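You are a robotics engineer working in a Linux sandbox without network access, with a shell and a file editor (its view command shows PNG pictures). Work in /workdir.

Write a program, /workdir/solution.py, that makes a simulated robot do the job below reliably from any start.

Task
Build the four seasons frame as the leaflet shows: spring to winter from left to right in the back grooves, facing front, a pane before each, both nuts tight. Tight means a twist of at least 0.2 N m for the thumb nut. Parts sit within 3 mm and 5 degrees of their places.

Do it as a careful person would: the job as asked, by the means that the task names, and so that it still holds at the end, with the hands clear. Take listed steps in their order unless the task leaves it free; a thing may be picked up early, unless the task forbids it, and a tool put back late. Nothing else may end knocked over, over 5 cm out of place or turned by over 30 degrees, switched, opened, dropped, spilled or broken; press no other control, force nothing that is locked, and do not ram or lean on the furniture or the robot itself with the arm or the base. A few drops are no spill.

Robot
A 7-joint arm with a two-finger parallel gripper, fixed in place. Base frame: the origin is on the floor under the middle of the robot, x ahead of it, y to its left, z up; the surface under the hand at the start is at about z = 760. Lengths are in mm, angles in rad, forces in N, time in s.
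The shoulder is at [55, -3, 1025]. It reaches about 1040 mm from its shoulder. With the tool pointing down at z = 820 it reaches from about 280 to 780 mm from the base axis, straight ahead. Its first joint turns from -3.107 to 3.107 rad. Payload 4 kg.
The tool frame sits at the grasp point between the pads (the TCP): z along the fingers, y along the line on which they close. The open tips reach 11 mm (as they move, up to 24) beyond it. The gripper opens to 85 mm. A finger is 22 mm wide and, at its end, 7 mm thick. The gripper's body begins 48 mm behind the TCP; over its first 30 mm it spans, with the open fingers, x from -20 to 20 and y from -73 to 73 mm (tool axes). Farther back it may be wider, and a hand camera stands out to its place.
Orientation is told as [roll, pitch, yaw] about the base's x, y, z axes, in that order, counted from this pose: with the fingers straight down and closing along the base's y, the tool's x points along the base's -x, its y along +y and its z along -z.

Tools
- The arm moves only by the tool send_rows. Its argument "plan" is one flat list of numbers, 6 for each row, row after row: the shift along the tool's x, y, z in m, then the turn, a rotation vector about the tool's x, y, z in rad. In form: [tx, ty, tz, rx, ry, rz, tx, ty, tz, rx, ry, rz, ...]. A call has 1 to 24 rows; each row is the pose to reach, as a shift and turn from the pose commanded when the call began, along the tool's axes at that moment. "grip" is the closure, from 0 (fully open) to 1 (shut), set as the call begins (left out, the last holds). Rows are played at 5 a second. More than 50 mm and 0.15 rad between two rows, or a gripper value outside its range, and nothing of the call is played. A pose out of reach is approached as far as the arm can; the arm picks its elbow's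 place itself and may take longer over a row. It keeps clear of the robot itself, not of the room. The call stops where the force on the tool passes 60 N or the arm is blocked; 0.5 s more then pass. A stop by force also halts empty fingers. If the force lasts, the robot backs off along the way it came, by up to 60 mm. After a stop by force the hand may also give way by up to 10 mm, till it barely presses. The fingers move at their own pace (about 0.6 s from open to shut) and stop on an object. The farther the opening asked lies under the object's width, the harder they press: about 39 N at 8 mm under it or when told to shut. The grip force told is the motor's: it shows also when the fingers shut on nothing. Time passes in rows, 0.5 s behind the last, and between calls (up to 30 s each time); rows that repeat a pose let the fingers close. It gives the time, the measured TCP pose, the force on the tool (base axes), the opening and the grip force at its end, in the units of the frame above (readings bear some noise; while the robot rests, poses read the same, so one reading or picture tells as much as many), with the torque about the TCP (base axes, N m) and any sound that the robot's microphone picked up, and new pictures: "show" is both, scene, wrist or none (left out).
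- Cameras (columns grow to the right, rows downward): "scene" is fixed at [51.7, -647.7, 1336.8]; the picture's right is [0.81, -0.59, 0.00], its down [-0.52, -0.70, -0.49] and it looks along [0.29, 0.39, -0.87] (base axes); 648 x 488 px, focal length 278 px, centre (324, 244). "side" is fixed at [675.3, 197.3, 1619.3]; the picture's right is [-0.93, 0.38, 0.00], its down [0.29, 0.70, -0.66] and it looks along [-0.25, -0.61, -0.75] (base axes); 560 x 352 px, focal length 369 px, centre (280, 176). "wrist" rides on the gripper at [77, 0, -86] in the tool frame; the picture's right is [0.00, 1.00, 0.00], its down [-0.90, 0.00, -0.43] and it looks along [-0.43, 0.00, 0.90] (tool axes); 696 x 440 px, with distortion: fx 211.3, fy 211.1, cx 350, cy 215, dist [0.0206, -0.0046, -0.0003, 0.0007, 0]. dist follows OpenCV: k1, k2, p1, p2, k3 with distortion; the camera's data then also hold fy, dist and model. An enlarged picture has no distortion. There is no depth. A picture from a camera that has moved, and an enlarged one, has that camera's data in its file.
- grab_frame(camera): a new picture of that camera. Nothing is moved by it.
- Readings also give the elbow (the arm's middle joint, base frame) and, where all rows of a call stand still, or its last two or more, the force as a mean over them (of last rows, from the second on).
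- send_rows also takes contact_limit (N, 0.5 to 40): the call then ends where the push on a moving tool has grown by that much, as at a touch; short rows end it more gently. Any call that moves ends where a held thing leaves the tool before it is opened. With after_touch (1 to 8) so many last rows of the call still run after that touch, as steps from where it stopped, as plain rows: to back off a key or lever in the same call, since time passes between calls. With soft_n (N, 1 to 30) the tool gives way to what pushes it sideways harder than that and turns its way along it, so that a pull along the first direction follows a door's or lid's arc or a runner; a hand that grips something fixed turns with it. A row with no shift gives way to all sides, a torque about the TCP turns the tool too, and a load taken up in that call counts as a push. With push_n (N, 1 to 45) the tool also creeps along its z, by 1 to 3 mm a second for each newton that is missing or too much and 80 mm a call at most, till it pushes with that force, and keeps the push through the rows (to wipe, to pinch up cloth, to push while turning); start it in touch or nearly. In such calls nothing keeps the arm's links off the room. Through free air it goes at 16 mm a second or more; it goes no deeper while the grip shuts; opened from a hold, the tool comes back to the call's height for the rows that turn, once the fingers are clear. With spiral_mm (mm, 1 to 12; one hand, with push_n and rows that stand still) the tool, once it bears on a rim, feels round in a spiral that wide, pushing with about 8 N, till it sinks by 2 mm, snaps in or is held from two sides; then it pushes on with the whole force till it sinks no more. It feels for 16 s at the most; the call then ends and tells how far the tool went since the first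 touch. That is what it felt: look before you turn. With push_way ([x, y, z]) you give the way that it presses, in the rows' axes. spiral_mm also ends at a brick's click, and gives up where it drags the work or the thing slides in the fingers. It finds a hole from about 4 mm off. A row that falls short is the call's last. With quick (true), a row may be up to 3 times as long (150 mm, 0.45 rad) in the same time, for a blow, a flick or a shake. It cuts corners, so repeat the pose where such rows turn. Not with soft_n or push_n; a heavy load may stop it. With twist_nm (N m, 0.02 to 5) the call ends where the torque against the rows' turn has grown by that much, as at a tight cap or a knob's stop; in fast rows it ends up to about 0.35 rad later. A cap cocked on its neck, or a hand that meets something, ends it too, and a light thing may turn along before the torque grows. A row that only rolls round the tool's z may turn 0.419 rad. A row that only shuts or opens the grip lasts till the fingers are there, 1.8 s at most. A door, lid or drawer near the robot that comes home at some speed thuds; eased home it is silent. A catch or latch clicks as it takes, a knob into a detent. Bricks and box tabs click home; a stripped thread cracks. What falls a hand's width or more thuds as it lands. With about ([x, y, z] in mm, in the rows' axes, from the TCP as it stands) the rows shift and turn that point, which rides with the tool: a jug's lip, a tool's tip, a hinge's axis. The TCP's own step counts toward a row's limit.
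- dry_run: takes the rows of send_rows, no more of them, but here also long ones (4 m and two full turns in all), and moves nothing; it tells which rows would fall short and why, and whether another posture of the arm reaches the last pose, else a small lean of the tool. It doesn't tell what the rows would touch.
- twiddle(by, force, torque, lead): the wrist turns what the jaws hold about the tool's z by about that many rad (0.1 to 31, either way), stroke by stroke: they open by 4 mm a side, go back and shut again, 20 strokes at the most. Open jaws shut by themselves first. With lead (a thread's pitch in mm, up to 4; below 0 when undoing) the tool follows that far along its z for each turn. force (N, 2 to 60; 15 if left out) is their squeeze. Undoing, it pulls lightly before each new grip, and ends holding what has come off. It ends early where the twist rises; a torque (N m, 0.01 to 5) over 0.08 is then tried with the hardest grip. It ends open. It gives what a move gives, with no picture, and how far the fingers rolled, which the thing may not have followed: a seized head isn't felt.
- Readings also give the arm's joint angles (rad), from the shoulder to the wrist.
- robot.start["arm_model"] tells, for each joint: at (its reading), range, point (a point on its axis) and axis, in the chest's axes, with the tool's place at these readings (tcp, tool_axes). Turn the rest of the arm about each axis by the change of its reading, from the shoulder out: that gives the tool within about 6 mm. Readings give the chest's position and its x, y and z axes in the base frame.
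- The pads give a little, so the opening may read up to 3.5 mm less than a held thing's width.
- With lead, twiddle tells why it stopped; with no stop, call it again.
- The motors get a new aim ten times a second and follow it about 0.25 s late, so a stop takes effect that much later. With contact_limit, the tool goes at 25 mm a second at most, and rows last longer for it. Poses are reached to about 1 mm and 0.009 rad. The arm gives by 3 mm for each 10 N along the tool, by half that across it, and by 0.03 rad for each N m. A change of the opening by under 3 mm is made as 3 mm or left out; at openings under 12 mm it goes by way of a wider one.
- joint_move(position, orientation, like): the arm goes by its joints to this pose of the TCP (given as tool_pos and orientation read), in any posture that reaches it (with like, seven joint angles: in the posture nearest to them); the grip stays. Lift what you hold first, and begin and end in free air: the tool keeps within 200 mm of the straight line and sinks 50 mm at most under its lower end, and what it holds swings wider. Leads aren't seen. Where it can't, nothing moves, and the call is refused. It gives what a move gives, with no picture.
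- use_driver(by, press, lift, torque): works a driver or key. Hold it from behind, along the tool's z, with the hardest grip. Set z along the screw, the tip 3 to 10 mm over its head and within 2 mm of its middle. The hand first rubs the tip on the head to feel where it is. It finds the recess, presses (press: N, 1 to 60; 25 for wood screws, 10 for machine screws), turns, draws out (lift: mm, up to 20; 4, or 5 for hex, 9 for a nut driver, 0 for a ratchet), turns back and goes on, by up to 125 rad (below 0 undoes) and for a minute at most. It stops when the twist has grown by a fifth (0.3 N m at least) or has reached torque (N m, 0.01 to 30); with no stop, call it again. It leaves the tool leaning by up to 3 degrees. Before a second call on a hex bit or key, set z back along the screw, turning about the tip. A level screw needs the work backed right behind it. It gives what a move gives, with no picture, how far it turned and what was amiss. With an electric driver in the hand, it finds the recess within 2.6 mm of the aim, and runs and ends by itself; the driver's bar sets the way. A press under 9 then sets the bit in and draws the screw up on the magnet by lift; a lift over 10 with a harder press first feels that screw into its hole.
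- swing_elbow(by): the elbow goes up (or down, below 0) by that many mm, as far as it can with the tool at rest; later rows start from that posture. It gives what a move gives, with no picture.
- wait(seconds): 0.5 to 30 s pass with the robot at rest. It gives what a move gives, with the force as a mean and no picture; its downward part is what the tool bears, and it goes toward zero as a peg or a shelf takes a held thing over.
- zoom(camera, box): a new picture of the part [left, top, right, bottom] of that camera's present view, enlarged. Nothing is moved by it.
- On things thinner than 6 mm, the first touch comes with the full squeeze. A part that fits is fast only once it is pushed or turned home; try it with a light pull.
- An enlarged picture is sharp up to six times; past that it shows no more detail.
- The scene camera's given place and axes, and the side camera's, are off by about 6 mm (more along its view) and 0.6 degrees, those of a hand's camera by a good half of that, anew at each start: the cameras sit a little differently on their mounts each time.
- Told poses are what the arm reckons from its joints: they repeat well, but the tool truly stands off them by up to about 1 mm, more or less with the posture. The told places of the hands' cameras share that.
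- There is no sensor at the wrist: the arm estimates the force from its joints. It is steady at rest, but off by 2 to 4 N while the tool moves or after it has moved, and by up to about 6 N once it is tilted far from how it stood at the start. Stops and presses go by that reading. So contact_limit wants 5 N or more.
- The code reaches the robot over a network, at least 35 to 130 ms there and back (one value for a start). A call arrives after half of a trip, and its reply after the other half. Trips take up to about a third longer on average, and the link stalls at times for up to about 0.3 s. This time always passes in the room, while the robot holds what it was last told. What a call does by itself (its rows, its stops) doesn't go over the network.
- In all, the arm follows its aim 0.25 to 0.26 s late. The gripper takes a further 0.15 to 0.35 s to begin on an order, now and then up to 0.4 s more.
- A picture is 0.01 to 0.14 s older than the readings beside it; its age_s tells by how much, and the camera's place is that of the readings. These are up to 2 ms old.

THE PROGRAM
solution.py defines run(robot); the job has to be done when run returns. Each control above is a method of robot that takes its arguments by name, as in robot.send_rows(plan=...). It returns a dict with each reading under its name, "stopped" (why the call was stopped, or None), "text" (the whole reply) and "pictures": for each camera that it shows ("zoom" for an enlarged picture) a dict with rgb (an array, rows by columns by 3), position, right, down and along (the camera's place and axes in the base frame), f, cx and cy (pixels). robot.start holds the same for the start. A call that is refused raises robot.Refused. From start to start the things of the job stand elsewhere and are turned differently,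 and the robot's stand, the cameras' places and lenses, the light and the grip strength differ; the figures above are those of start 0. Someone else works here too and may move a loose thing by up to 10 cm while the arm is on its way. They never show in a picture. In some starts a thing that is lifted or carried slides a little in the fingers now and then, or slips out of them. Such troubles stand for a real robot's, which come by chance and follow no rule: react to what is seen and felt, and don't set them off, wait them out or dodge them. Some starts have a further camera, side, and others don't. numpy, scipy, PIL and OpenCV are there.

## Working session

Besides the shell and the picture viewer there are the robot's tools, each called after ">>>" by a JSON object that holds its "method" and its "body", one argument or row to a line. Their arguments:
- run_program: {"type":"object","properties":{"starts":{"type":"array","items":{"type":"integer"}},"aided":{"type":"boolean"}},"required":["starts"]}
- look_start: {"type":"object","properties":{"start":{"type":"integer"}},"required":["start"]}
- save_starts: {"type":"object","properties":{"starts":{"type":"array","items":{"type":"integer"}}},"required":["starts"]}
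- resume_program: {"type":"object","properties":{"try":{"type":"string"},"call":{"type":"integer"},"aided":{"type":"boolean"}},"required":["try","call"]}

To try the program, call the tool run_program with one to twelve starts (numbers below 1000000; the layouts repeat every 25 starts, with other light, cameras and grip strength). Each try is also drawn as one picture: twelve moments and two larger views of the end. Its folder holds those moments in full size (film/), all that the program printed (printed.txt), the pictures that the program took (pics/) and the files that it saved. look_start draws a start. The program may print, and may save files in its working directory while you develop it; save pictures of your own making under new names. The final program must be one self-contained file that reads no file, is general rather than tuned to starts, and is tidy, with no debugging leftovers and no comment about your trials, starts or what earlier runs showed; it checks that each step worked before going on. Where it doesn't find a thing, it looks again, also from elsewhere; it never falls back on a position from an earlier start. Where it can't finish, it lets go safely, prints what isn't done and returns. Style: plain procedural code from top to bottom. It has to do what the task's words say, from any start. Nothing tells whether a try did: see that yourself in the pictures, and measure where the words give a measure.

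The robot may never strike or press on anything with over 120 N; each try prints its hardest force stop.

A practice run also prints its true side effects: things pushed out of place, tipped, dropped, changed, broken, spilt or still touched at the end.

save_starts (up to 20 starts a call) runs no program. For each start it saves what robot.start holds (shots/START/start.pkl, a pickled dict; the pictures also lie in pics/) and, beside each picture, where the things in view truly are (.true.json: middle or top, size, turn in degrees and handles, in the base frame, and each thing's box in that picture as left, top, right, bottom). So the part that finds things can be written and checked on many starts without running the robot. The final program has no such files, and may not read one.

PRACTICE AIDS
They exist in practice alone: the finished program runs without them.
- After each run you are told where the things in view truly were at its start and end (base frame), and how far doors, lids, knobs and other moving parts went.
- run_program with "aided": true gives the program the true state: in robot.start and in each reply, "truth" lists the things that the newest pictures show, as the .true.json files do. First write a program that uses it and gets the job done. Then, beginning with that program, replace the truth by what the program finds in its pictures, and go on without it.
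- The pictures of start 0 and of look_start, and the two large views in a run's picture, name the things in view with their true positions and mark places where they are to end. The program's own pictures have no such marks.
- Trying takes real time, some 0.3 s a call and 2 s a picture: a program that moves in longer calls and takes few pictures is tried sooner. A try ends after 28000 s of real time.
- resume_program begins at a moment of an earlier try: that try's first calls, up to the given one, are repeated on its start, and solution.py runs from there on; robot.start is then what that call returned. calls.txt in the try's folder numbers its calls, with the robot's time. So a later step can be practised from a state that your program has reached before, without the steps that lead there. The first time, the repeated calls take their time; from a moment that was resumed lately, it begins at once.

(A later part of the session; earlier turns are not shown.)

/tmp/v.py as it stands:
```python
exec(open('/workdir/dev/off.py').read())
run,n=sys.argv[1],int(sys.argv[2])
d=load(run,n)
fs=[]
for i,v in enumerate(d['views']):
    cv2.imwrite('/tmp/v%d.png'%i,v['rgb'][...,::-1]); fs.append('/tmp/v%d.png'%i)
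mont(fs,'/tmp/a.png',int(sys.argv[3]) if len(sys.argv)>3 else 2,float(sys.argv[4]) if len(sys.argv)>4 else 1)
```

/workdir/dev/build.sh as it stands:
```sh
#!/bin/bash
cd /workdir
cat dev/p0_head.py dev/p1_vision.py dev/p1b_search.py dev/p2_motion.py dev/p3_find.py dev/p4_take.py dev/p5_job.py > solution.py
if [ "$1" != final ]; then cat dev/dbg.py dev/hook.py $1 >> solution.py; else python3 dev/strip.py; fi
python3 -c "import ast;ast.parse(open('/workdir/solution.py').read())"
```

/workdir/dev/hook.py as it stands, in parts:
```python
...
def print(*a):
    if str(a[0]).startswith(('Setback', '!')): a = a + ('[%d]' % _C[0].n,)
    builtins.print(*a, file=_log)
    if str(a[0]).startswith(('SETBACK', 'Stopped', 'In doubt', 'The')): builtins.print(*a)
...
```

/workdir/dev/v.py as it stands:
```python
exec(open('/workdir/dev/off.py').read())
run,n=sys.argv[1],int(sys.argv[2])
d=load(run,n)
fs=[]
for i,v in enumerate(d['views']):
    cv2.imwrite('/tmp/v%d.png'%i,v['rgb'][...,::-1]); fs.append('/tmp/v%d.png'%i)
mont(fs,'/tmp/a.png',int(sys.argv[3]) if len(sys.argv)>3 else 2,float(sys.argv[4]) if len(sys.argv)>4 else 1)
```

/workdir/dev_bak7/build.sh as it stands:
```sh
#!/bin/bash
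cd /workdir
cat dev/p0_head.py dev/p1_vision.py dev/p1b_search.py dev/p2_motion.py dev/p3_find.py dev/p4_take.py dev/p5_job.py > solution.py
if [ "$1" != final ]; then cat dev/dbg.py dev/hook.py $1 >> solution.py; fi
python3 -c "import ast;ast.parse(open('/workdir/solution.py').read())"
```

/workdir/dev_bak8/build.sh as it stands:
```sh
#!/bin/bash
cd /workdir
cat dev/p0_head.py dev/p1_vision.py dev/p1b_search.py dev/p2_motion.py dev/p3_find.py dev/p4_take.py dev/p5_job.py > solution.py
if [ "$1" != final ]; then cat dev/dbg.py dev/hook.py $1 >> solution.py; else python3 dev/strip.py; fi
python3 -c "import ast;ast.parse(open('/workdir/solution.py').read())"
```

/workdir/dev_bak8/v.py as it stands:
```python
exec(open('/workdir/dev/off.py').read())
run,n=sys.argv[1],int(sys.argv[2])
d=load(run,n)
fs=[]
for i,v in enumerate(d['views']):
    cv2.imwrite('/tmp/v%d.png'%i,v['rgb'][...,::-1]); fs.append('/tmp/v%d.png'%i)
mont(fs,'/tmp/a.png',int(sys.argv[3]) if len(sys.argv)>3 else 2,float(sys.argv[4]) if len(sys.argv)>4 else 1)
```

>>> {"method": "run_program", "body": {
  "starts": [1012,1013,1014,1015,1016,1017,1018,1019,1020,1021,1022,1023],
  "aided": false
}}

```text
start 1012: the program ran to its end; ended at 1018 s after 409 calls; force stops 0; side effects: none; picture: runs/035_start1012/film.png
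truly, at the start (base frame, mm): frame post middle [255.0, -630.0, 821.0], turned -139.0 degrees; frame post middle [300.0, -681.0, 821.0], turned -139.0 degrees; frame post middle [345.0, -732.0, 821.0], turned -139.0 degrees; spring picture middle [602.0, -319.0, 811.0], turned -141.0 degrees; clear pane middle [593.0, -156.0, 811.0], turned -141.0 degrees; summer picture middle [519.0, -216.0, 811.0], turned -141.0 degrees; clear pane middle [635.0, -207.0, 811.0], turned -141.0 degrees; autumn picture middle [644.0, -370.0, 811.0], turned -141.0 degrees; clear pane middle [677.0, -258.0, 811.0], turned -141.0 degrees; winter picture middle [560.0, -268.0, 811.0], turned -141.0 degrees; clear pane middle [718.0, -309.0, 811.0], turned -141.0 degrees; top rail middle [192.0, -725.0, 781.0], turned -49.0 degrees; thumb nut middle [250.0, -529.0, 766.0], turned 140.0 degrees; thumb nut middle [211.0, -605.0, 774.0], turned 28.0 degrees; picture board middle [619.0, -264.0, 772.0], turned -141.0 degrees; frame base middle [435.0, -470.0, 824.0], turned -135.0 degrees
truly, at the end (base frame, mm): frame post middle [480.0, -426.0, 817.0], turned -135.0 degrees; frame post middle [435.0, -471.0, 817.0], turned -135.0 degrees; frame post middle [390.0, -516.0, 817.0], turned -135.0 degrees; spring picture middle [507.0, -407.0, 823.0], turned -134.0 degrees; clear pane middle [364.0, -535.0, 823.0], turned -135.0 degrees; summer picture middle [462.0, -452.0, 823.0], turned -135.0 degrees; clear pane middle [409.0, -490.0, 823.0], turned -136.0 degrees; autumn picture middle [416.0, -497.0, 823.0], turned -136.0 degrees; clear pane middle [453.0, -445.0, 823.0], turned -135.0 degrees; winter picture middle [372.0, -542.0, 823.0], turned -135.0 degrees; clear pane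 middle [498.0, -401.0, 823.0], turned -134.0 degrees; top rail middle [436.0, -471.0, 873.0], turned -135.0 degrees; thumb nut middle [526.0, -380.0, 884.0], turned 119.0 degrees; thumb nut middle [344.0, -562.0, 884.0], turned -58.0 degrees; frame base middle [435.0, -471.0, 824.0], turned -135.0 degrees
The frame is built and both nuts are tight.

start 1013: the program ran to its end; ended at 1100 s after 430 calls; force stops 0; side effects: none; picture: runs/035_start1013/film.png
truly, at the start (base frame, mm): frame post middle [255.0, -639.0, 821.0], turned -127.0 degrees; frame post middle [310.0, -680.0, 821.0], turned -127.0 degrees; frame post middle [364.0, -721.0, 821.0], turned -127.0 degrees; spring picture middle [611.0, -327.0, 811.0], turned -137.0 degrees; clear pane middle [592.0, -165.0, 811.0], turned -137.0 degrees; summer picture middle [521.0, -231.0, 811.0], turned -137.0 degrees; clear pane middle [637.0, -214.0, 811.0], turned -137.0 degrees; autumn picture middle [656.0, -376.0, 811.0], turned -137.0 degrees; clear pane middle [682.0, -262.0, 811.0], turned -137.0 degrees; winter picture middle [566.0, -279.0, 811.0], turned -137.0 degrees; clear pane middle [727.0, -310.0, 811.0], turned -137.0 degrees; top rail middle [213.0, -744.0, 781.0], turned -37.0 degrees; thumb nut middle [202.0, -580.0, 774.0], turned -127.0 degrees; thumb nut middle [183.0, -619.0, 774.0], turned 32.0 degrees; frame base middle [435.0, -470.0, 824.0], turned -135.0 degrees; frame post board middle [246.0, -701.0, 772.0], turned -127.0 degrees
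truly, at the end (base frame, mm): frame post middle [480.0, -426.0, 817.0], turned -135.0 degrees; frame post middle [435.0, -471.0, 817.0], turned -135.0 degrees; frame post middle [390.0, -516.0, 817.0], turned -135.0 degrees; spring picture middle [506.0, -407.0, 823.0], turned -135.0 degrees; clear pane middle [364.0, -535.0, 823.0], turned -136.0 degrees; summer picture middle [461.0, -452.0, 823.0], turned -136.0 degrees; clear pane middle [409.0, -490.0, 823.0], turned -135.0 degrees; autumn picture middle [416.0, -497.0, 823.0], turned -135.0 degrees; clear pane middle [454.0, -446.0, 823.0], turned -135.0 degrees; winter picture middle [371.0, -542.0, 823.0], turned -136.0 degrees; clear pane middle [500.0, -400.0, 823.0], turned -135.0 degrees; top rail middle [435.0, -471.0, 873.0], turned -135.0 degrees; thumb nut middle [526.0, -380.0, 884.0], turned -160.0 degrees; thumb nut middle [344.0, -562.0, 884.0], turned -40.0 degrees; frame base middle [435.0, -471.0, 824.0], turned -135.0 degrees
The frame is built and both nuts are tight.

start 1014: the program ran to its end; ended at 1141 s after 429 calls; force stops 0; side effects: none; picture: runs/035_start1014/film.png
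truly, at the start (base frame, mm): frame post middle [144.0, -636.0, 821.0], turned -121.0 degrees; frame post middle [202.0, -671.0, 821.0], turned -121.0 degrees; frame post middle [261.0, -706.0, 821.0], turned -121.0 degrees; spring picture middle [524.0, -322.0, 811.0], turned -137.0 degrees; clear pane middle [504.0, -160.0, 811.0], turned -137.0 degrees; summer picture middle [434.0, -225.0, 811.0], turned -137.0 degrees; clear pane middle [549.0, -208.0, 811.0], turned -137.0 degrees; autumn picture middle [569.0, -370.0, 811.0], turned -137.0 degrees; clear pane middle [594.0, -256.0, 811.0], turned -137.0 degrees; winter picture middle [479.0, -273.0, 811.0], turned -137.0 degrees; clear pane middle [639.0, -304.0, 811.0], turned -137.0 degrees; top rail middle [113.0, -746.0, 781.0], turned -31.0 degrees; thumb nut middle [85.0, -583.0, 774.0], turned -121.0 degrees; thumb nut middle [53.0, -636.0, 774.0], turned -121.0 degrees; frame base middle [364.0, -470.0, 824.0], turned -135.0 degrees; picture board middle [537.0, -265.0, 772.0], turned -137.0 degrees
truly, at the end (base frame, mm): frame post middle [408.0, -425.0, 817.0], turned -136.0 degrees; frame post middle [363.0, -470.0, 817.0], turned -137.0 degrees; frame post middle [319.0, -515.0, 817.0], turned -135.0 degrees; spring picture middle [434.0, -407.0, 823.0], turned -135.0 degrees; clear pane middle [292.0, -534.0, 823.0], turned -135.0 degrees; summer picture middle [389.0, -452.0, 823.0], turned -135.0 degrees; clear pane middle [337.0, -489.0, 823.0], turned -135.0 degrees; autumn picture middle [345.0, -496.0, 823.0], turned -135.0 degrees; clear pane middle [382.0, -445.0, 823.0], turned -135.0 degrees; winter picture middle [299.0, -541.0, 823.0], turned -135.0 degrees; clear pane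 middle [428.0, -399.0, 823.0], turned -135.0 degrees; top rail middle [364.0, -470.0, 873.0], turned -135.0 degrees; thumb nut middle [455.0, -379.0, 884.0], turned 178.0 degrees; thumb nut middle [272.0, -561.0, 884.0], turned 180.0 degrees; frame base middle [363.0, -470.0, 824.0], turned -135.0 degrees
The frame is built and both nuts are tight.

start 1015: the program ran to its end; ended at 1117 s after 425 calls; force stops 0; side effects: none; picture: runs/035_start1015/film.png
truly, at the start (base frame, mm): frame post middle [247.0, -553.0, 821.0], turned -140.0 degrees; frame post middle [291.0, -605.0, 821.0], turned -140.0 degrees; frame post middle [334.0, -658.0, 821.0], turned -140.0 degrees; spring picture middle [617.0, -264.0, 811.0], turned -137.0 degrees; clear pane middle [599.0, -102.0, 811.0], turned -137.0 degrees; summer picture middle [528.0, -166.0, 811.0], turned -137.0 degrees; clear pane middle [643.0, -150.0, 811.0], turned -137.0 degrees; autumn picture middle [662.0, -312.0, 811.0], turned -137.0 degrees; clear pane middle [688.0, -199.0, 811.0], turned -137.0 degrees; winter picture middle [573.0, -215.0, 811.0], turned -137.0 degrees; clear pane middle [733.0, -247.0, 811.0], turned -137.0 degrees; top rail middle [182.0, -646.0, 781.0], turned -50.0 degrees; thumb nut middle [219.0, -461.0, 774.0], turned 67.0 degrees; thumb nut middle [161.0, -523.0, 774.0], turned -140.0 degrees; frame base middle [435.0, -400.0, 824.0], turned -135.0 degrees; frame post board middle [224.0, -611.0, 772.0], turned -140.0 degrees
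truly, at the end (base frame, mm): frame post middle [479.0, -355.0, 817.0], turned -135.0 degrees; frame post middle [435.0, -400.0, 817.0], turned -135.0 degrees; frame post middle [390.0, -445.0, 817.0], turned -135.0 degrees; spring picture middle [505.0, -337.0, 823.0], turned -135.0 degrees; clear pane middle [365.0, -464.0, 823.0], turned -135.0 degrees; summer picture middle [460.0, -381.0, 823.0], turned -135.0 degrees; clear pane middle [410.0, -419.0, 823.0], turned -136.0 degrees; autumn picture middle [416.0, -427.0, 823.0], turned -135.0 degrees; clear pane middle [454.0, -374.0, 823.0], turned -134.0 degrees; winter picture middle [371.0, -471.0, 823.0], turned -135.0 degrees; clear pane middle [498.0, -330.0, 823.0], turned -135.0 degrees; top rail middle [435.0, -400.0, 873.0], turned -135.0 degrees; thumb nut middle [526.0, -309.0, 884.0], turned 24.0 degrees; thumb nut middle [344.0, -491.0, 884.0], turned 142.0 degrees; frame base middle [435.0, -400.0, 824.0], turned -135.0 degrees
Setback: the fingers did not get round a nut
The frame is built and both nuts are tight.

start 1016: the program ran to its end; ended at 1090 s after 414 calls; force stops 0; side effects: none; picture: runs/035_start1016/film.png
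truly, at the start (base frame, mm): frame post middle [260.0, -542.0, 821.0], turned -136.0 degrees; frame post middle [307.0, -590.0, 821.0], turned -136.0 degrees; frame post middle [355.0, -639.0, 821.0], turned -136.0 degrees; spring picture middle [619.0, -253.0, 811.0], turned -134.0 degrees; clear pane middle [591.0, -92.0, 811.0], turned -134.0 degrees; summer picture middle [524.0, -161.0, 811.0], turned -134.0 degrees; clear pane middle [639.0, -138.0, 811.0], turned -134.0 degrees; autumn picture middle [667.0, -299.0, 811.0], turned -134.0 degrees; clear pane middle [686.0, -184.0, 811.0], turned -134.0 degrees; winter picture middle [572.0, -207.0, 811.0], turned -134.0 degrees; clear pane middle [733.0, -230.0, 811.0], turned -134.0 degrees; top rail middle [202.0, -640.0, 781.0], turned -46.0 degrees; thumb nut middle [223.0, -493.0, 774.0], turned -99.0 degrees; thumb nut middle [171.0, -519.0, 774.0], turned -136.0 degrees; frame base middle [435.0, -400.0, 824.0], turned -135.0 degrees; frame post board middle [241.0, -602.0, 772.0], turned -136.0 degrees
truly, at the end (base frame, mm): frame post middle [480.0, -355.0, 817.0], turned -135.0 degrees; frame post middle [435.0, -399.0, 817.0], turned -135.0 degrees; frame post middle [391.0, -444.0, 817.0], turned -135.0 degrees; spring picture middle [505.0, -335.0, 823.0], turned -135.0 degrees; clear pane middle [364.0, -463.0, 823.0], turned -135.0 degrees; summer picture middle [461.0, -381.0, 823.0], turned -134.0 degrees; clear pane middle [409.0, -418.0, 823.0], turned -135.0 degrees; autumn picture middle [416.0, -426.0, 823.0], turned -135.0 degrees; clear pane middle [454.0, -374.0, 823.0], turned -135.0 degrees; winter picture middle [371.0, -470.0, 823.0], turned -135.0 degrees; clear pane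 middle [498.0, -329.0, 823.0], turned -135.0 degrees; top rail middle [436.0, -399.0, 873.0], turned -135.0 degrees; thumb nut middle [526.0, -308.0, 884.0], turned 175.0 degrees; thumb nut middle [344.0, -490.0, 884.0], turned 134.0 degrees; frame base middle [435.0, -399.0, 824.0], turned -135.0 degrees
The frame is built and both nuts are tight.

start 1017: the program ran to its end; ended at 1043 s after 426 calls; force stops 0; side effects: none; picture: runs/035_start1017/film.png
truly, at the start (base frame, mm): frame post middle [243.0, -624.0, 821.0], turned -137.0 degrees; frame post middle [289.0, -674.0, 821.0], turned -137.0 degrees; frame post middle [335.0, -724.0, 821.0], turned -137.0 degrees; spring picture middle [620.0, -342.0, 811.0], turned -134.0 degrees; clear pane middle [593.0, -181.0, 811.0], turned -134.0 degrees; summer picture middle [525.0, -250.0, 811.0], turned -134.0 degrees; clear pane middle [640.0, -227.0, 811.0], turned -134.0 degrees; autumn picture middle [667.0, -388.0, 811.0], turned -134.0 degrees; clear pane middle [687.0, -273.0, 811.0], turned -134.0 degrees; winter picture middle [573.0, -296.0, 811.0], turned -134.0 degrees; clear pane middle [734.0, -320.0, 811.0], turned -134.0 degrees; top rail middle [182.0, -721.0, 781.0], turned -47.0 degrees; thumb nut middle [210.0, -566.0, 774.0], turned -160.0 degrees; thumb nut middle [155.0, -599.0, 774.0], turned -137.0 degrees; frame post board middle [223.0, -683.0, 772.0], turned -137.0 degrees
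truly, at the end (base frame, mm): frame post middle [480.0, -426.0, 817.0], turned -135.0 degrees; frame post middle [435.0, -470.0, 817.0], turned -135.0 degrees; frame post middle [390.0, -515.0, 817.0], turned -135.0 degrees; spring picture middle [506.0, -406.0, 823.0], turned -135.0 degrees; clear pane middle [364.0, -535.0, 823.0], turned -135.0 degrees; summer picture middle [461.0, -451.0, 823.0], turned -135.0 degrees; clear pane middle [410.0, -489.0, 823.0], turned -135.0 degrees; autumn picture middle [416.0, -496.0, 823.0], turned -135.0 degrees; clear pane middle [454.0, -445.0, 823.0], turned -135.0 degrees; winter picture middle [371.0, -541.0, 823.0], turned -135.0 degrees; clear pane middle [499.0, -401.0, 823.0], turned -135.0 degrees; top rail middle [435.0, -470.0, 873.0], turned -135.0 degrees; thumb nut middle [526.0, -379.0, 884.0], turned 119.0 degrees; thumb nut middle [344.0, -561.0, 884.0], turned 146.0 degrees; frame base middle [435.0, -470.0, 824.0], turned -135.0 degrees
Setback: the fingers did not get round a picture
The frame is built and both nuts are tight.

start 1018: the program ran to its end; ended at 1176 s after 460 calls; force stops 0; side effects: none; picture: runs/035_start1018/film.png
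truly, at the start (base frame, mm): frame post middle [111.0, -594.0, 821.0], turned -133.0 degrees; frame post middle [161.0, -640.0, 821.0], turned -133.0 degrees; frame post middle [211.0, -686.0, 821.0], turned -133.0 degrees; spring picture middle [514.0, -312.0, 811.0], turned -135.0 degrees; clear pane middle [488.0, -151.0, 811.0], turned -135.0 degrees; summer picture middle [420.0, -218.0, 811.0], turned -135.0 degrees; clear pane middle [535.0, -197.0, 811.0], turned -135.0 degrees; autumn picture middle [560.0, -358.0, 811.0], turned -135.0 degrees; clear pane middle [581.0, -244.0, 811.0], turned -135.0 degrees; winter picture middle [467.0, -265.0, 811.0], turned -135.0 degrees; clear pane middle [628.0, -291.0, 811.0], turned -135.0 degrees; top rail middle [58.0, -695.0, 781.0], turned -43.0 degrees; thumb nut middle [68.0, -507.0, 774.0], turned -31.0 degrees; thumb nut middle [21.0, -575.0, 774.0], turned -133.0 degrees; picture board middle [525.0, -255.0, 772.0], turned -135.0 degrees; frame base middle [329.0, -435.0, 824.0], turned -135.0 degrees
truly, at the end (base frame, mm): frame post middle [372.0, -390.0, 817.0], turned -135.0 degrees; frame post middle [328.0, -435.0, 817.0], turned -135.0 degrees; frame post middle [283.0, -479.0, 817.0], turned -134.0 degrees; spring picture middle [398.0, -371.0, 823.0], turned -136.0 degrees; clear pane middle [257.0, -499.0, 823.0], turned -134.0 degrees; summer picture middle [353.0, -415.0, 823.0], turned -135.0 degrees; clear pane middle [302.0, -454.0, 823.0], turned -135.0 degrees; autumn picture middle [309.0, -460.0, 823.0], turned -135.0 degrees; clear pane middle [346.0, -409.0, 823.0], turned -135.0 degrees; winter picture middle [263.0, -505.0, 823.0], turned -135.0 degrees; clear pane middle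 [391.0, -364.0, 823.0], turned -136.0 degrees; top rail middle [327.0, -434.0, 873.0], turned 45.0 degrees; thumb nut middle [419.0, -344.0, 884.0], turned -145.0 degrees; thumb nut middle [237.0, -526.0, 884.0], turned 160.0 degrees; frame base middle [328.0, -435.0, 824.0], turned -135.0 degrees
Setback: the base is not where it was
The frame is built and both nuts are tight.

start 1019: the program ran to its end; ended at 1130 s after 464 calls; force stops 0; side effects: none; picture: runs/035_start1019/film.png
truly, at the start (base frame, mm): frame post middle [315.0, -580.0, 821.0], turned -124.0 degrees; frame post middle [372.0, -618.0, 821.0], turned -124.0 degrees; frame post middle [428.0, -656.0, 821.0], turned -124.0 degrees; spring picture middle [670.0, -248.0, 811.0], turned -139.0 degrees; clear pane middle [655.0, -86.0, 811.0], turned -139.0 degrees; summer picture middle [583.0, -149.0, 811.0], turned -139.0 degrees; clear pane middle [698.0, -135.0, 811.0], turned -139.0 degrees; autumn picture middle [713.0, -298.0, 811.0], turned -139.0 degrees; clear pane middle [742.0, -185.0, 811.0], turned -139.0 degrees; winter picture middle [626.0, -199.0, 811.0], turned -139.0 degrees; clear pane middle [785.0, -235.0, 811.0], turned -139.0 degrees; top rail middle [279.0, -688.0, 781.0], turned -34.0 degrees; thumb nut middle [266.0, -429.0, 766.0], turned 68.0 degrees; thumb nut middle [224.0, -576.0, 774.0], turned -124.0 degrees; frame post board middle [310.0, -643.0, 772.0], turned -124.0 degrees
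truly, at the end (base frame, mm): frame post middle [550.0, -355.0, 817.0], turned -136.0 degrees; frame post middle [506.0, -400.0, 817.0], turned -134.0 degrees; frame post middle [461.0, -445.0, 817.0], turned -135.0 degrees; spring picture middle [576.0, -336.0, 823.0], turned -135.0 degrees; clear pane middle [435.0, -464.0, 823.0], turned -135.0 degrees; summer picture middle [531.0, -381.0, 823.0], turned -135.0 degrees; clear pane middle [480.0, -420.0, 823.0], turned -135.0 degrees; autumn picture middle [487.0, -426.0, 823.0], turned -135.0 degrees; clear pane middle [525.0, -374.0, 823.0], turned -135.0 degrees; winter picture middle [441.0, -471.0, 823.0], turned -135.0 degrees; clear pane middle [569.0, -330.0, 823.0], turned -135.0 degrees; top rail middle [506.0, -400.0, 873.0], turned 45.0 degrees; thumb nut middle [597.0, -309.0, 884.0], turned -28.0 degrees; thumb nut middle [414.0, -491.0, 884.0], turned -97.0 degrees; frame base middle [506.0, -400.0, 824.0], turned -135.0 degrees
Setback: a nut slipped out of the fingers
The frame is built and both nuts are tight.

start 1020: the program ran to its end; ended at 1036 s after 411 calls; force stops 0; side effects: none; picture: runs/035_start1020/film.png
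truly, at the start (base frame, mm): frame post middle [329.0, -461.0, 821.0], turned -131.0 degrees; frame post middle [380.0, -506.0, 821.0], turned -131.0 degrees; frame post middle [431.0, -551.0, 821.0], turned -131.0 degrees; spring picture middle [698.0, -205.0, 811.0], turned -135.0 degrees; clear pane middle [672.0, -44.0, 811.0], turned -135.0 degrees; summer picture middle [605.0, -112.0, 811.0], turned -135.0 degrees; clear pane middle [719.0, -91.0, 811.0], turned -135.0 degrees; autumn picture middle [745.0, -252.0, 811.0], turned -135.0 degrees; clear pane middle [766.0, -137.0, 811.0], turned -135.0 degrees; winter picture middle [651.0, -159.0, 811.0], turned -135.0 degrees; clear pane middle [813.0, -184.0, 811.0], turned -135.0 degrees; top rail middle [279.0, -564.0, 781.0], turned -41.0 degrees; thumb nut middle [268.0, -405.0, 774.0], turned -146.0 degrees; thumb nut middle [240.0, -445.0, 774.0], turned -131.0 degrees; frame base middle [506.0, -329.0, 824.0], turned -135.0 degrees; frame post board middle [315.0, -522.0, 772.0], turned -131.0 degrees
truly, at the end (base frame, mm): frame post middle [551.0, -284.0, 817.0], turned -136.0 degrees; frame post middle [505.0, -329.0, 817.0], turned -135.0 degrees; frame post middle [461.0, -374.0, 817.0], turned -134.0 degrees; spring picture middle [577.0, -266.0, 823.0], turned -135.0 degrees; clear pane middle [434.0, -393.0, 823.0], turned -135.0 degrees; summer picture middle [531.0, -310.0, 823.0], turned -135.0 degrees; clear pane middle [480.0, -347.0, 823.0], turned -135.0 degrees; autumn picture middle [486.0, -355.0, 823.0], turned -135.0 degrees; clear pane middle [525.0, -303.0, 823.0], turned -135.0 degrees; winter picture middle [441.0, -400.0, 823.0], turned -135.0 degrees; clear pane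 middle [570.0, -259.0, 823.0], turned -135.0 degrees; top rail middle [505.0, -329.0, 873.0], turned -135.0 degrees; thumb nut middle [597.0, -238.0, 884.0], turned 121.0 degrees; thumb nut middle [414.0, -420.0, 884.0], turned 141.0 degrees; frame base middle [506.0, -329.0, 824.0], turned -135.0 degrees
The frame is built and both nuts are tight.

start 1021: the program ran to its end; ended at 1109 s after 420 calls; force stops 0; side effects: none; picture: runs/035_start1021/film.png
truly, at the start (base frame, mm): frame post middle [187.0, -619.0, 821.0], turned -132.0 degrees; frame post middle [238.0, -665.0, 821.0], turned -132.0 degrees; frame post middle [289.0, -710.0, 821.0], turned -132.0 degrees; spring picture middle [526.0, -317.0, 811.0], turned -136.0 degrees; clear pane middle [504.0, -156.0, 811.0], turned -136.0 degrees; summer picture middle [435.0, -222.0, 811.0], turned -136.0 degrees; clear pane middle [550.0, -203.0, 811.0], turned -136.0 degrees; autumn picture middle [572.0, -365.0, 811.0], turned -136.0 degrees; clear pane middle [595.0, -251.0, 811.0], turned -136.0 degrees; winter picture middle [480.0, -270.0, 811.0], turned -136.0 degrees; clear pane middle [641.0, -298.0, 811.0], turned -136.0 degrees; top rail middle [136.0, -721.0, 781.0], turned -42.0 degrees; thumb nut middle [139.0, -556.0, 774.0], turned -132.0 degrees; thumb nut middle [79.0, -604.0, 774.0], turned -46.0 degrees; frame base middle [364.0, -470.0, 824.0], turned -135.0 degrees; picture board middle [539.0, -261.0, 772.0], turned -136.0 degrees
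truly, at the end (base frame, mm): frame post middle [409.0, -426.0, 817.0], turned -136.0 degrees; frame post middle [363.0, -470.0, 817.0], turned -134.0 degrees; frame post middle [319.0, -515.0, 817.0], turned -133.0 degrees; spring picture middle [434.0, -406.0, 823.0], turned -135.0 degrees; clear pane middle [293.0, -535.0, 823.0], turned -135.0 degrees; summer picture middle [390.0, -451.0, 823.0], turned -135.0 degrees; clear pane middle [338.0, -489.0, 823.0], turned -135.0 degrees; autumn picture middle [345.0, -496.0, 823.0], turned -135.0 degrees; clear pane middle [382.0, -444.0, 823.0], turned -135.0 degrees; winter picture middle [299.0, -541.0, 823.0], turned -135.0 degrees; clear pane middle [427.0, -400.0, 823.0], turned -135.0 degrees; top rail middle [363.0, -470.0, 873.0], turned -135.0 degrees; thumb nut middle [455.0, -379.0, 884.0], turned 155.0 degrees; thumb nut middle [273.0, -561.0, 884.0], turned -113.0 degrees; frame base middle [364.0, -470.0, 824.0], turned -135.0 degrees
The frame is built and both nuts are tight.

start 1022: the program ran to its end; ended at 1170 s after 485 calls; force stops 0; side effects: none; picture: runs/035_start1022/film.png
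truly, at the start (base frame, mm): frame post middle [332.0, -469.0, 821.0], turned -132.0 degrees; frame post middle [383.0, -514.0, 821.0], turned -132.0 degrees; frame post middle [433.0, -560.0, 821.0], turned -132.0 degrees; spring picture middle [694.0, -209.0, 811.0], turned -137.0 degrees; clear pane middle [675.0, -47.0, 811.0], turned -137.0 degrees; summer picture middle [604.0, -112.0, 811.0], turned -137.0 degrees; clear pane middle [720.0, -95.0, 811.0], turned -137.0 degrees; autumn picture middle [739.0, -257.0, 811.0], turned -137.0 degrees; clear pane middle [764.0, -143.0, 811.0], turned -137.0 degrees; winter picture middle [649.0, -160.0, 811.0], turned -137.0 degrees; clear pane middle [809.0, -192.0, 811.0], turned -137.0 degrees; top rail middle [281.0, -572.0, 781.0], turned -42.0 degrees; thumb nut middle [283.0, -406.0, 774.0], turned -132.0 degrees; thumb nut middle [242.0, -453.0, 774.0], turned -132.0 degrees; picture board middle [707.0, -153.0, 772.0], turned -137.0 degrees; frame base middle [506.0, -329.0, 824.0], turned -135.0 degrees
truly, at the end (base frame, mm): frame post middle [551.0, -285.0, 817.0], turned -135.0 degrees; frame post middle [506.0, -329.0, 817.0], turned -136.0 degrees; frame post middle [461.0, -374.0, 817.0], turned -134.0 degrees; spring picture middle [576.0, -265.0, 823.0], turned -135.0 degrees; clear pane middle [435.0, -393.0, 823.0], turned -135.0 degrees; summer picture middle [532.0, -310.0, 823.0], turned -135.0 degrees; clear pane middle [480.0, -348.0, 823.0], turned -136.0 degrees; autumn picture middle [487.0, -355.0, 823.0], turned -136.0 degrees; clear pane middle [525.0, -304.0, 823.0], turned -135.0 degrees; winter picture middle [441.0, -400.0, 823.0], turned -134.0 degrees; clear pane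 middle [570.0, -259.0, 823.0], turned -135.0 degrees; top rail middle [506.0, -329.0, 873.0], turned -135.0 degrees; thumb nut middle [597.0, -238.0, 884.0], turned 139.0 degrees; thumb nut middle [415.0, -420.0, 884.0], turned 136.0 degrees; frame base middle [506.0, -329.0, 824.0], turned -135.0 degrees
Setback: a picture slipped out of the fingers
The frame is built and both nuts are tight.

start 1023: the program ran to its end; ended at 1365 s after 561 calls; force stops 1, the hardest at 71 N; side effects: none; picture: runs/035_start1023/film.png
truly, at the start (base frame, mm): frame post middle [285.0, -449.0, 821.0], turned -137.0 degrees; frame post middle [331.0, -499.0, 821.0], turned -137.0 degrees; frame post middle [377.0, -549.0, 821.0], turned -137.0 degrees; spring picture middle [657.0, -176.0, 811.0], turned -134.0 degrees; clear pane middle [629.0, -15.0, 811.0], turned -134.0 degrees; summer picture middle [562.0, -84.0, 811.0], turned -134.0 degrees; clear pane middle [676.0, -61.0, 811.0], turned -134.0 degrees; autumn picture middle [705.0, -222.0, 811.0], turned -134.0 degrees; clear pane middle [724.0, -107.0, 811.0], turned -134.0 degrees; winter picture middle [610.0, -130.0, 811.0], turned -134.0 degrees; clear pane middle [771.0, -153.0, 811.0], turned -134.0 degrees; top rail middle [224.0, -545.0, 781.0], turned -47.0 degrees; thumb nut middle [239.0, -361.0, 774.0], turned -138.0 degrees; thumb nut middle [209.0, -409.0, 774.0], turned 23.0 degrees; frame base middle [470.0, -293.0, 824.0], turned -135.0 degrees; frame post board middle [265.0, -508.0, 772.0], turned -137.0 degrees
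truly, at the end (base frame, mm): frame post middle [515.0, -249.0, 817.0], turned -135.0 degrees; frame post middle [471.0, -293.0, 817.0], turned -135.0 degrees; frame post middle [426.0, -338.0, 817.0], turned -135.0 degrees; spring picture middle [541.0, -230.0, 823.0], turned -135.0 degrees; clear pane middle [400.0, -357.0, 823.0], turned -135.0 degrees; summer picture middle [496.0, -274.0, 823.0], turned -135.0 degrees; clear pane middle [445.0, -312.0, 823.0], turned -136.0 degrees; autumn picture middle [452.0, -319.0, 823.0], turned -135.0 degrees; clear pane middle [490.0, -268.0, 823.0], turned -135.0 degrees; winter picture middle [406.0, -364.0, 823.0], turned -135.0 degrees; clear pane middle [534.0, -224.0, 823.0], turned -135.0 degrees; top rail middle [472.0, -293.0, 873.0], turned -135.0 degrees; thumb nut middle [562.0, -203.0, 884.0], turned 133.0 degrees; thumb nut middle [379.0, -385.0, 884.0], turned -67.0 degrees; frame base middle [471.0, -294.0, 824.0], turned -135.0 degrees
Setback: a post slipped out of the fingers
Setback: the fingers did not get round a post
The frame is built and both nuts are tight.
```

```bash
cd /workdir && cp solution.py final_035.py; awk '{ $1="";$2="";$3=""; print }' runs/035_start1023/calls.txt | sort | uniq -c; ls runs/035_start1023/pics | head -5; cat dev/noscrew.py; bash dev/build.sh dev/noscrew.py
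```

```text
      6    joint_move
    408    send_rows
     11    twiddle
    136    zoom
000_scene.json
000_scene.png
000_side.json
000_side.png
000_wrist.json


def twiddle(job, angle, torque, **options):
    set_opening(job, 40)
def screw_down(job, part, stopped):
    glide(job, [raised(job["aim"], 50)], grip=closure(44))
    return True
```

>>> {"method": "run_program", "body": {
  "starts": [1017,1018,1019,1023],
  "aided": true
}}

```text
start 1017: the program ran to its end; ended at 557 s after 357 calls; force stops 0; side effects: none; picture: runs/036_start1017/film.png
truly, at the start (base frame, mm): frame post middle [243.0, -624.0, 821.0], turned -137.0 degrees; frame post middle [289.0, -674.0, 821.0], turned -137.0 degrees; frame post middle [335.0, -724.0, 821.0], turned -137.0 degrees; spring picture middle [620.0, -342.0, 811.0], turned -134.0 degrees; clear pane middle [593.0, -181.0, 811.0], turned -134.0 degrees; summer picture middle [525.0, -250.0, 811.0], turned -134.0 degrees; clear pane middle [640.0, -227.0, 811.0], turned -134.0 degrees; autumn picture middle [667.0, -388.0, 811.0], turned -134.0 degrees; clear pane middle [687.0, -273.0, 811.0], turned -134.0 degrees; winter picture middle [573.0, -296.0, 811.0], turned -134.0 degrees; clear pane middle [734.0, -320.0, 811.0], turned -134.0 degrees; top rail middle [182.0, -721.0, 781.0], turned -47.0 degrees; thumb nut middle [210.0, -566.0, 774.0], turned -160.0 degrees; thumb nut middle [155.0, -599.0, 774.0], turned -137.0 degrees; frame post board middle [223.0, -683.0, 772.0], turned -137.0 degrees
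truly, at the end (base frame, mm): frame post middle [480.0, -426.0, 817.0], turned -135.0 degrees; frame post middle [435.0, -470.0, 817.0], turned -135.0 degrees; frame post middle [390.0, -515.0, 817.0], turned -135.0 degrees; spring picture middle [506.0, -406.0, 823.0], turned -134.0 degrees; clear pane middle [364.0, -535.0, 823.0], turned -135.0 degrees; summer picture middle [461.0, -452.0, 823.0], turned -135.0 degrees; clear pane middle [409.0, -490.0, 823.0], turned -135.0 degrees; autumn picture middle [416.0, -496.0, 823.0], turned -135.0 degrees; clear pane middle [454.0, -445.0, 823.0], turned -135.0 degrees; winter picture middle [371.0, -541.0, 823.0], turned -135.0 degrees; clear pane middle [498.0, -400.0, 823.0], turned -135.0 degrees; top rail middle [435.0, -471.0, 873.0], turned -135.0 degrees; thumb nut middle [526.0, -379.0, 890.0], turned 135.0 degrees; thumb nut middle [344.0, -561.0, 890.0], turned 162.0 degrees; frame base middle [435.0, -470.0, 824.0], turned -135.0 degrees
The frame is built and both nuts are tight.

start 1018: the program ran to its end; ended at 600 s after 384 calls; force stops 0; side effects: none; picture: runs/036_start1018/film.png
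truly, at the start (base frame, mm): frame post middle [111.0, -594.0, 821.0], turned -133.0 degrees; frame post middle [161.0, -640.0, 821.0], turned -133.0 degrees; frame post middle [211.0, -686.0, 821.0], turned -133.0 degrees; spring picture middle [514.0, -312.0, 811.0], turned -135.0 degrees; clear pane middle [488.0, -151.0, 811.0], turned -135.0 degrees; summer picture middle [420.0, -218.0, 811.0], turned -135.0 degrees; clear pane middle [535.0, -197.0, 811.0], turned -135.0 degrees; autumn picture middle [560.0, -358.0, 811.0], turned -135.0 degrees; clear pane middle [581.0, -244.0, 811.0], turned -135.0 degrees; winter picture middle [467.0, -265.0, 811.0], turned -135.0 degrees; clear pane middle [628.0, -291.0, 811.0], turned -135.0 degrees; top rail middle [58.0, -695.0, 781.0], turned -43.0 degrees; thumb nut middle [68.0, -507.0, 774.0], turned -31.0 degrees; thumb nut middle [21.0, -575.0, 774.0], turned -133.0 degrees; picture board middle [525.0, -255.0, 772.0], turned -135.0 degrees; frame base middle [329.0, -435.0, 824.0], turned -135.0 degrees
truly, at the end (base frame, mm): frame post middle [373.0, -390.0, 817.0], turned -135.0 degrees; frame post middle [328.0, -434.0, 817.0], turned -135.0 degrees; frame post middle [284.0, -479.0, 817.0], turned -135.0 degrees; spring picture middle [399.0, -371.0, 823.0], turned -135.0 degrees; clear pane middle [258.0, -498.0, 823.0], turned -135.0 degrees; summer picture middle [354.0, -416.0, 823.0], turned -135.0 degrees; clear pane middle [302.0, -454.0, 823.0], turned -135.0 degrees; autumn picture middle [309.0, -460.0, 823.0], turned -135.0 degrees; clear pane middle [347.0, -408.0, 823.0], turned -135.0 degrees; winter picture middle [264.0, -505.0, 823.0], turned -134.0 degrees; clear pane middle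 [392.0, -364.0, 823.0], turned -135.0 degrees; top rail middle [328.0, -434.0, 873.0], turned 45.0 degrees; thumb nut middle [420.0, -343.0, 890.0], turned -134.0 degrees; thumb nut middle [237.0, -526.0, 890.0], turned -179.0 degrees; frame base middle [328.0, -434.0, 824.0], turned -135.0 degrees
The frame is built and both nuts are tight.

start 1019: the program ran to its end; ended at 626 s after 387 calls; force stops 0; side effects: none; picture: runs/036_start1019/film.png
truly, at the start (base frame, mm): frame post middle [315.0, -580.0, 821.0], turned -124.0 degrees; frame post middle [372.0, -618.0, 821.0], turned -124.0 degrees; frame post middle [428.0, -656.0, 821.0], turned -124.0 degrees; spring picture middle [670.0, -248.0, 811.0], turned -139.0 degrees; clear pane middle [655.0, -86.0, 811.0], turned -139.0 degrees; summer picture middle [583.0, -149.0, 811.0], turned -139.0 degrees; clear pane middle [698.0, -135.0, 811.0], turned -139.0 degrees; autumn picture middle [713.0, -298.0, 811.0], turned -139.0 degrees; clear pane middle [742.0, -185.0, 811.0], turned -139.0 degrees; winter picture middle [626.0, -199.0, 811.0], turned -139.0 degrees; clear pane middle [785.0, -235.0, 811.0], turned -139.0 degrees; top rail middle [279.0, -688.0, 781.0], turned -34.0 degrees; thumb nut middle [266.0, -429.0, 766.0], turned 68.0 degrees; thumb nut middle [224.0, -576.0, 774.0], turned -124.0 degrees; frame post board middle [310.0, -643.0, 772.0], turned -124.0 degrees
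truly, at the end (base frame, mm): frame post middle [550.0, -355.0, 817.0], turned -135.0 degrees; frame post middle [506.0, -400.0, 817.0], turned -135.0 degrees; frame post middle [460.0, -445.0, 817.0], turned -135.0 degrees; spring picture middle [577.0, -336.0, 823.0], turned -135.0 degrees; clear pane middle [434.0, -463.0, 823.0], turned -135.0 degrees; summer picture middle [531.0, -382.0, 823.0], turned -134.0 degrees; clear pane middle [479.0, -420.0, 823.0], turned -136.0 degrees; autumn picture middle [487.0, -425.0, 823.0], turned -136.0 degrees; clear pane middle [525.0, -375.0, 823.0], turned -135.0 degrees; winter picture middle [441.0, -471.0, 823.0], turned -135.0 degrees; clear pane middle [569.0, -330.0, 823.0], turned -135.0 degrees; top rail middle [506.0, -400.0, 873.0], turned -135.0 degrees; thumb nut middle [597.0, -309.0, 890.0], turned -9.0 degrees; thumb nut middle [414.0, -491.0, 890.0], turned 122.0 degrees; frame base middle [505.0, -400.0, 824.0], turned -135.0 degrees
The frame is built and both nuts are tight.

start 1023: the program ran to its end; ended at 714 s after 442 calls; force stops 0; side effects: none; picture: runs/036_start1023/film.png
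truly, at the start (base frame, mm): frame post middle [285.0, -449.0, 821.0], turned -137.0 degrees; frame post middle [331.0, -499.0, 821.0], turned -137.0 degrees; frame post middle [377.0, -549.0, 821.0], turned -137.0 degrees; spring picture middle [657.0, -176.0, 811.0], turned -134.0 degrees; clear pane middle [629.0, -15.0, 811.0], turned -134.0 degrees; summer picture middle [562.0, -84.0, 811.0], turned -134.0 degrees; clear pane middle [676.0, -61.0, 811.0], turned -134.0 degrees; autumn picture middle [705.0, -222.0, 811.0], turned -134.0 degrees; clear pane middle [724.0, -107.0, 811.0], turned -134.0 degrees; winter picture middle [610.0, -130.0, 811.0], turned -134.0 degrees; clear pane middle [771.0, -153.0, 811.0], turned -134.0 degrees; top rail middle [224.0, -545.0, 781.0], turned -47.0 degrees; thumb nut middle [239.0, -361.0, 774.0], turned -138.0 degrees; thumb nut middle [209.0, -409.0, 774.0], turned 23.0 degrees; frame base middle [470.0, -293.0, 824.0], turned -135.0 degrees; frame post board middle [265.0, -508.0, 772.0], turned -137.0 degrees
truly, at the end (base frame, mm): frame post middle [515.0, -249.0, 817.0], turned -135.0 degrees; frame post middle [470.0, -293.0, 817.0], turned -136.0 degrees; frame post middle [426.0, -338.0, 817.0], turned -134.0 degrees; spring picture middle [541.0, -230.0, 823.0], turned -135.0 degrees; clear pane middle [399.0, -358.0, 823.0], turned -135.0 degrees; summer picture middle [497.0, -274.0, 823.0], turned -135.0 degrees; clear pane middle [445.0, -312.0, 823.0], turned -135.0 degrees; autumn picture middle [451.0, -319.0, 823.0], turned -135.0 degrees; clear pane middle [490.0, -267.0, 823.0], turned -136.0 degrees; winter picture middle [407.0, -364.0, 823.0], turned -135.0 degrees; clear pane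 middle [534.0, -223.0, 823.0], turned -135.0 degrees; top rail middle [471.0, -294.0, 873.0], turned -135.0 degrees; thumb nut middle [562.0, -203.0, 890.0], turned 144.0 degrees; thumb nut middle [379.0, -385.0, 890.0], turned -50.0 degrees; frame base middle [470.0, -294.0, 824.0], turned -135.0 degrees
The frame is built and both nuts are tight.
```

```bash
cd /workdir && cp final_035.py solution.py; python3 - <<'EOF'
import re
L=open('runs/036_start1018/log.txt').read().splitlines()
a=[i for i,l in enumerate(L) if 'checkpoint' in l and l.endswith('bbbbbbbbbbbsss')][0]
for l in L[a:a+90]:
    if 'fit' in l and ('matches' in l or 'listcomp' in l or 'search_around' in l): continue
    print(l[:170])
    if l.endswith('bbbbbbbbbbbbss'): break
EOF
grep -h "sight_stored" runs/036_start1019/log.txt | tail -1;  grep -n "Setback" runs/036_*/log.txt; grep -n joint_move runs/035_start1023/calls.txt runs/035_start1019/calls.txt
```

```text
== checkpoint call 304 t 462.7 bbbbbbbbbbbsss
  fit319 sight_assembly q=0.59 n=37 [  95.  -655.5  767. ] yaw -132.8 lean 0.0 d [ 0.7  0.3 -1.   0.   0.  -0.2]
  fit320 sight_stored q=0.00 n=0 [  57.6 -695.9  776. ] yaw -42.8 lean 0.0 d [ 0. -0.  0.  0.  0.  0.]
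  fit321 sight_assembly q=0.62 n=24 [ 328.5 -435.4  779.6] yaw -135.2 lean 0.0 d [-0.4  0.6 -0.4 -0.  -0.  -0. ]
  fit322 sight_assembly q=0.51 n=156 [  94.6 -655.   766. ] yaw -132.6 lean 0.1 d [-0.1 -0.6 -2.  -0.   0.1  0.2]
  fit323 sight_assembly q=0.00 n=0 [ 522.3 -253.   768. ] yaw -135.3 lean 0.0 d [0. 0. 0. 0. 0. 0.]
  # ranked [([58.0, -695.0, 775.0], 0.93, 72), ([58.0, -695.0, 775.0], 0.92, 72), ([58.0, -695.0, 775.0], 0.79, 72), ([58.0, -695.0, 774.0], 0.74, 72), ([57.0, -695.0, 77
  fit348 match_loose q=0.92 n=72 [  58. -695.  775.] yaw 137.3 lean 2.3 d [-0.  0. -0.  0. -0. -0.]
  # best 0.92 72 56.5
  # found rail ('top rail', array([ 0. , -0.2,  0.9]), -43.0, 0)
  gripped t=502 [-38.    0.3  21.1 180.   -0.1  -0. ] F [-0.8, 0.4, 1.7] w 28.0
  fit349 sight_studs q=0.37 n=94 [ 328.3 -435.   779.5] yaw -135.1 lean 0.0 d [-0.2 -0.5 -0.5 -0.  -0.   0.1]
  fit350 measure_rail q=0.84 n=33 [-38.   -0.3  21.6] yaw -0.0 lean 179.8 d [ 0.   0.3 -0.4 -0.   0.2  0. ]
  # rail False ('top rail', array([-0.6, -0.7,  2.3]), 45.0, 0) ('top rail', array([-0.6, -0.8,  1.8]), 45.0, 0)
  aligned t=516 [ -0.3   0.5 114.7  -0.1   0.1  -0. ] F [-1.1, 1.1, 0.2] w 28.0
  home t=521 [ 0.2  0.  86.5 -0.1  0.2 -0. ] F [-0.5, 2.3, 6.1] w 28.0
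  fit351 looks_seated q=0.96 n=9 [ 328.4 -435.   867. ] yaw -135.0 lean 0.1 d [-0.1  0.2 -1.   0.  -0.1  0.1]
  # seated [-0.091  0.175 -1.     0.    -0.001  0.002] ('top rail', array([ 0.2, -0.2,  0. ]), 45.0, 0) 
== checkpoint call 338 t 528.6 bbbbbbbbbbbbss
  fit211 sight_stored q=0.00 n=0 [ 278.4 -689.3  776. ] yaw -33.9 lean 0.0 d [ 0. -0.  0.  0.  0. -0.]
runs/036_start1019/log.txt:386:Setback: a nut slipped out of the fingers [327]
runs/036_start1023/log.txt:249:Setback: a rail slipped out of the fingers [312]
runs/035_start1023/calls.txt:102:102 166.6 s joint_move
runs/035_start1023/calls.txt:478:478 884.8 s joint_move
runs/035_start1023/calls.txt:486:486 976.5 s joint_move
runs/035_start1023/calls.txt:501:501 1044.0 s joint_move
runs/035_start1023/calls.txt:535:535 1257.0 s joint_move
runs/035_start1023/calls.txt:550:550 1333.3 s joint_move
```

```bash
cd /workdir && for d in runs/029_* runs/036_*; do grep -h "sight_stored" $d/log.txt | tail -1 | cut -c1-45; done | tr '\n' ';'; echo; sed -n 14,104p runs/035_start1023/calls.txt | awk '{printf "%s:%s%s ", $1,$2,($4=="send_rows"?"":"("substr($4,1,1)")")}'; echo; cat dev/pc.py; python3 dev/v.py runs/036_start1018 320
```

```text
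  fit195 sight_stored q=0.51 n=48 [ 137.8 -62;  fit071 sight_stored q=0.49 n=55 [ 139.2 -63;  fit071 sight_stored q=0.47 n=55 [ 137.5 -62;  fit071 sight_stored q=0.60 n=51 [ 206.9 -66;  fit115 sight_stored q=0.49 n=53 [ 192.4 -72;  fit071 sight_stored q=0.50 n=60 [ 212.7 -74;  fit071 sight_stored q=0.47 n=56 [ 112.9 -74;  fit127 sight_stored q=0.40 n=64 [ 183.2 -64;  fit071 sight_stored q=0.38 n=59 [ 202.  -63;  fit220 sight_stored q=0.54 n=55 [ 182.3 -71;  fit073 sight_stored q=0.68 n=53 [  58.5 -69;  fit071 sight_stored q=0.61 n=55 [ 281.6 -68;  fit141 sight_stored q=0.00 n=0 [ 182.1 -721;  fit320 sight_stored q=0.00 n=0 [  57.6 -695;  fit211 sight_stored q=0.00 n=0 [ 278.4 -689;  fit108 sight_stored q=1.08 n=10 [ 225.4 -54;
14:21.6 15:21.6(z) 16:24.0 17:24.1(z) 18:26.0 19:26.1(z) 20:30.3 21:30.4(z) 22:32.7 23:35.2 24:36.4 25:37.5 26:41.2 27:41.3(z) 28:46.3 29:47.2 30:48.4 31:48.4(z) 32:48.5(z) 33:49.7 34:50.8 35:52.0 36:53.8 37:55.7 38:57.7 39:59.2 40:60.4 41:60.4(z) 42:63.6 43:63.7(z) 44:65.7 45:68.3 46:69.4 47:70.6 48:72.7 49:73.7 50:74.8 51:75.5 52:78.7 53:78.8(z) 54:81.2 55:81.2(z) 56:83.4 57:83.5(z) 58:88.5 59:88.5(z) 60:90.5 61:90.6(z) 62:92.5 63:92.6(z) 64:101.9 65:103.4 66:105.9 67:107.1 68:108.3 69:109.4 70:110.6 71:116.8 72:118.1 73:118.2(z) 74:120.6 75:120.6(z) 76:122.8 77:122.9(z) 78:127.7 79:127.8(z) 80:129.8 81:129.9(z) 82:131.8 83:131.9(z) 84:137.5 85:140.0 86:141.2 87:142.3 88:147.1 89:147.1(z) 90:151.6 91:152.6 92:153.7 93:153.8(z) 94:154.8 95:156.5 96:157.5 97:158.4 98:159.4 99:160.6 100:161.8 101:163.2 102:166.6(j) 103:170.8 104:170.8(z) 
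# pc.py RUNDIRPREFIX call,call,... -> /tmp/a.png
import sys,glob,cv2,numpy as np,json
run=glob.glob('/workdir/runs/%s*'%sys.argv[1])[0]
calls=[int(l.split()[0]) for l in open(run+'/calls.txt') if 'zoom' in l]
pics=sorted(glob.glob(run+'/pics/*_zoom.png'),key=lambda p:int(p.split('/')[-1].split('_')[0]))
print(len(calls),len(pics))
ims=[cv2.imread(pics[calls.index(int(c))]) for c in sys.argv[2].split(',')]
ims+=[0*ims[0]]*(len(ims)%2)
cv2.imwrite('/tmp/a.png',np.vstack([np.hstack(ims[i:i+2]) for i in range(0,len(ims),2)]))Traceback (most recent call last):
  File "/workdir/dev/v.py", line 3, in <module>
    d=load(run,n)
  File "<string>", line 9, in load
IndexError: list index out of range
```

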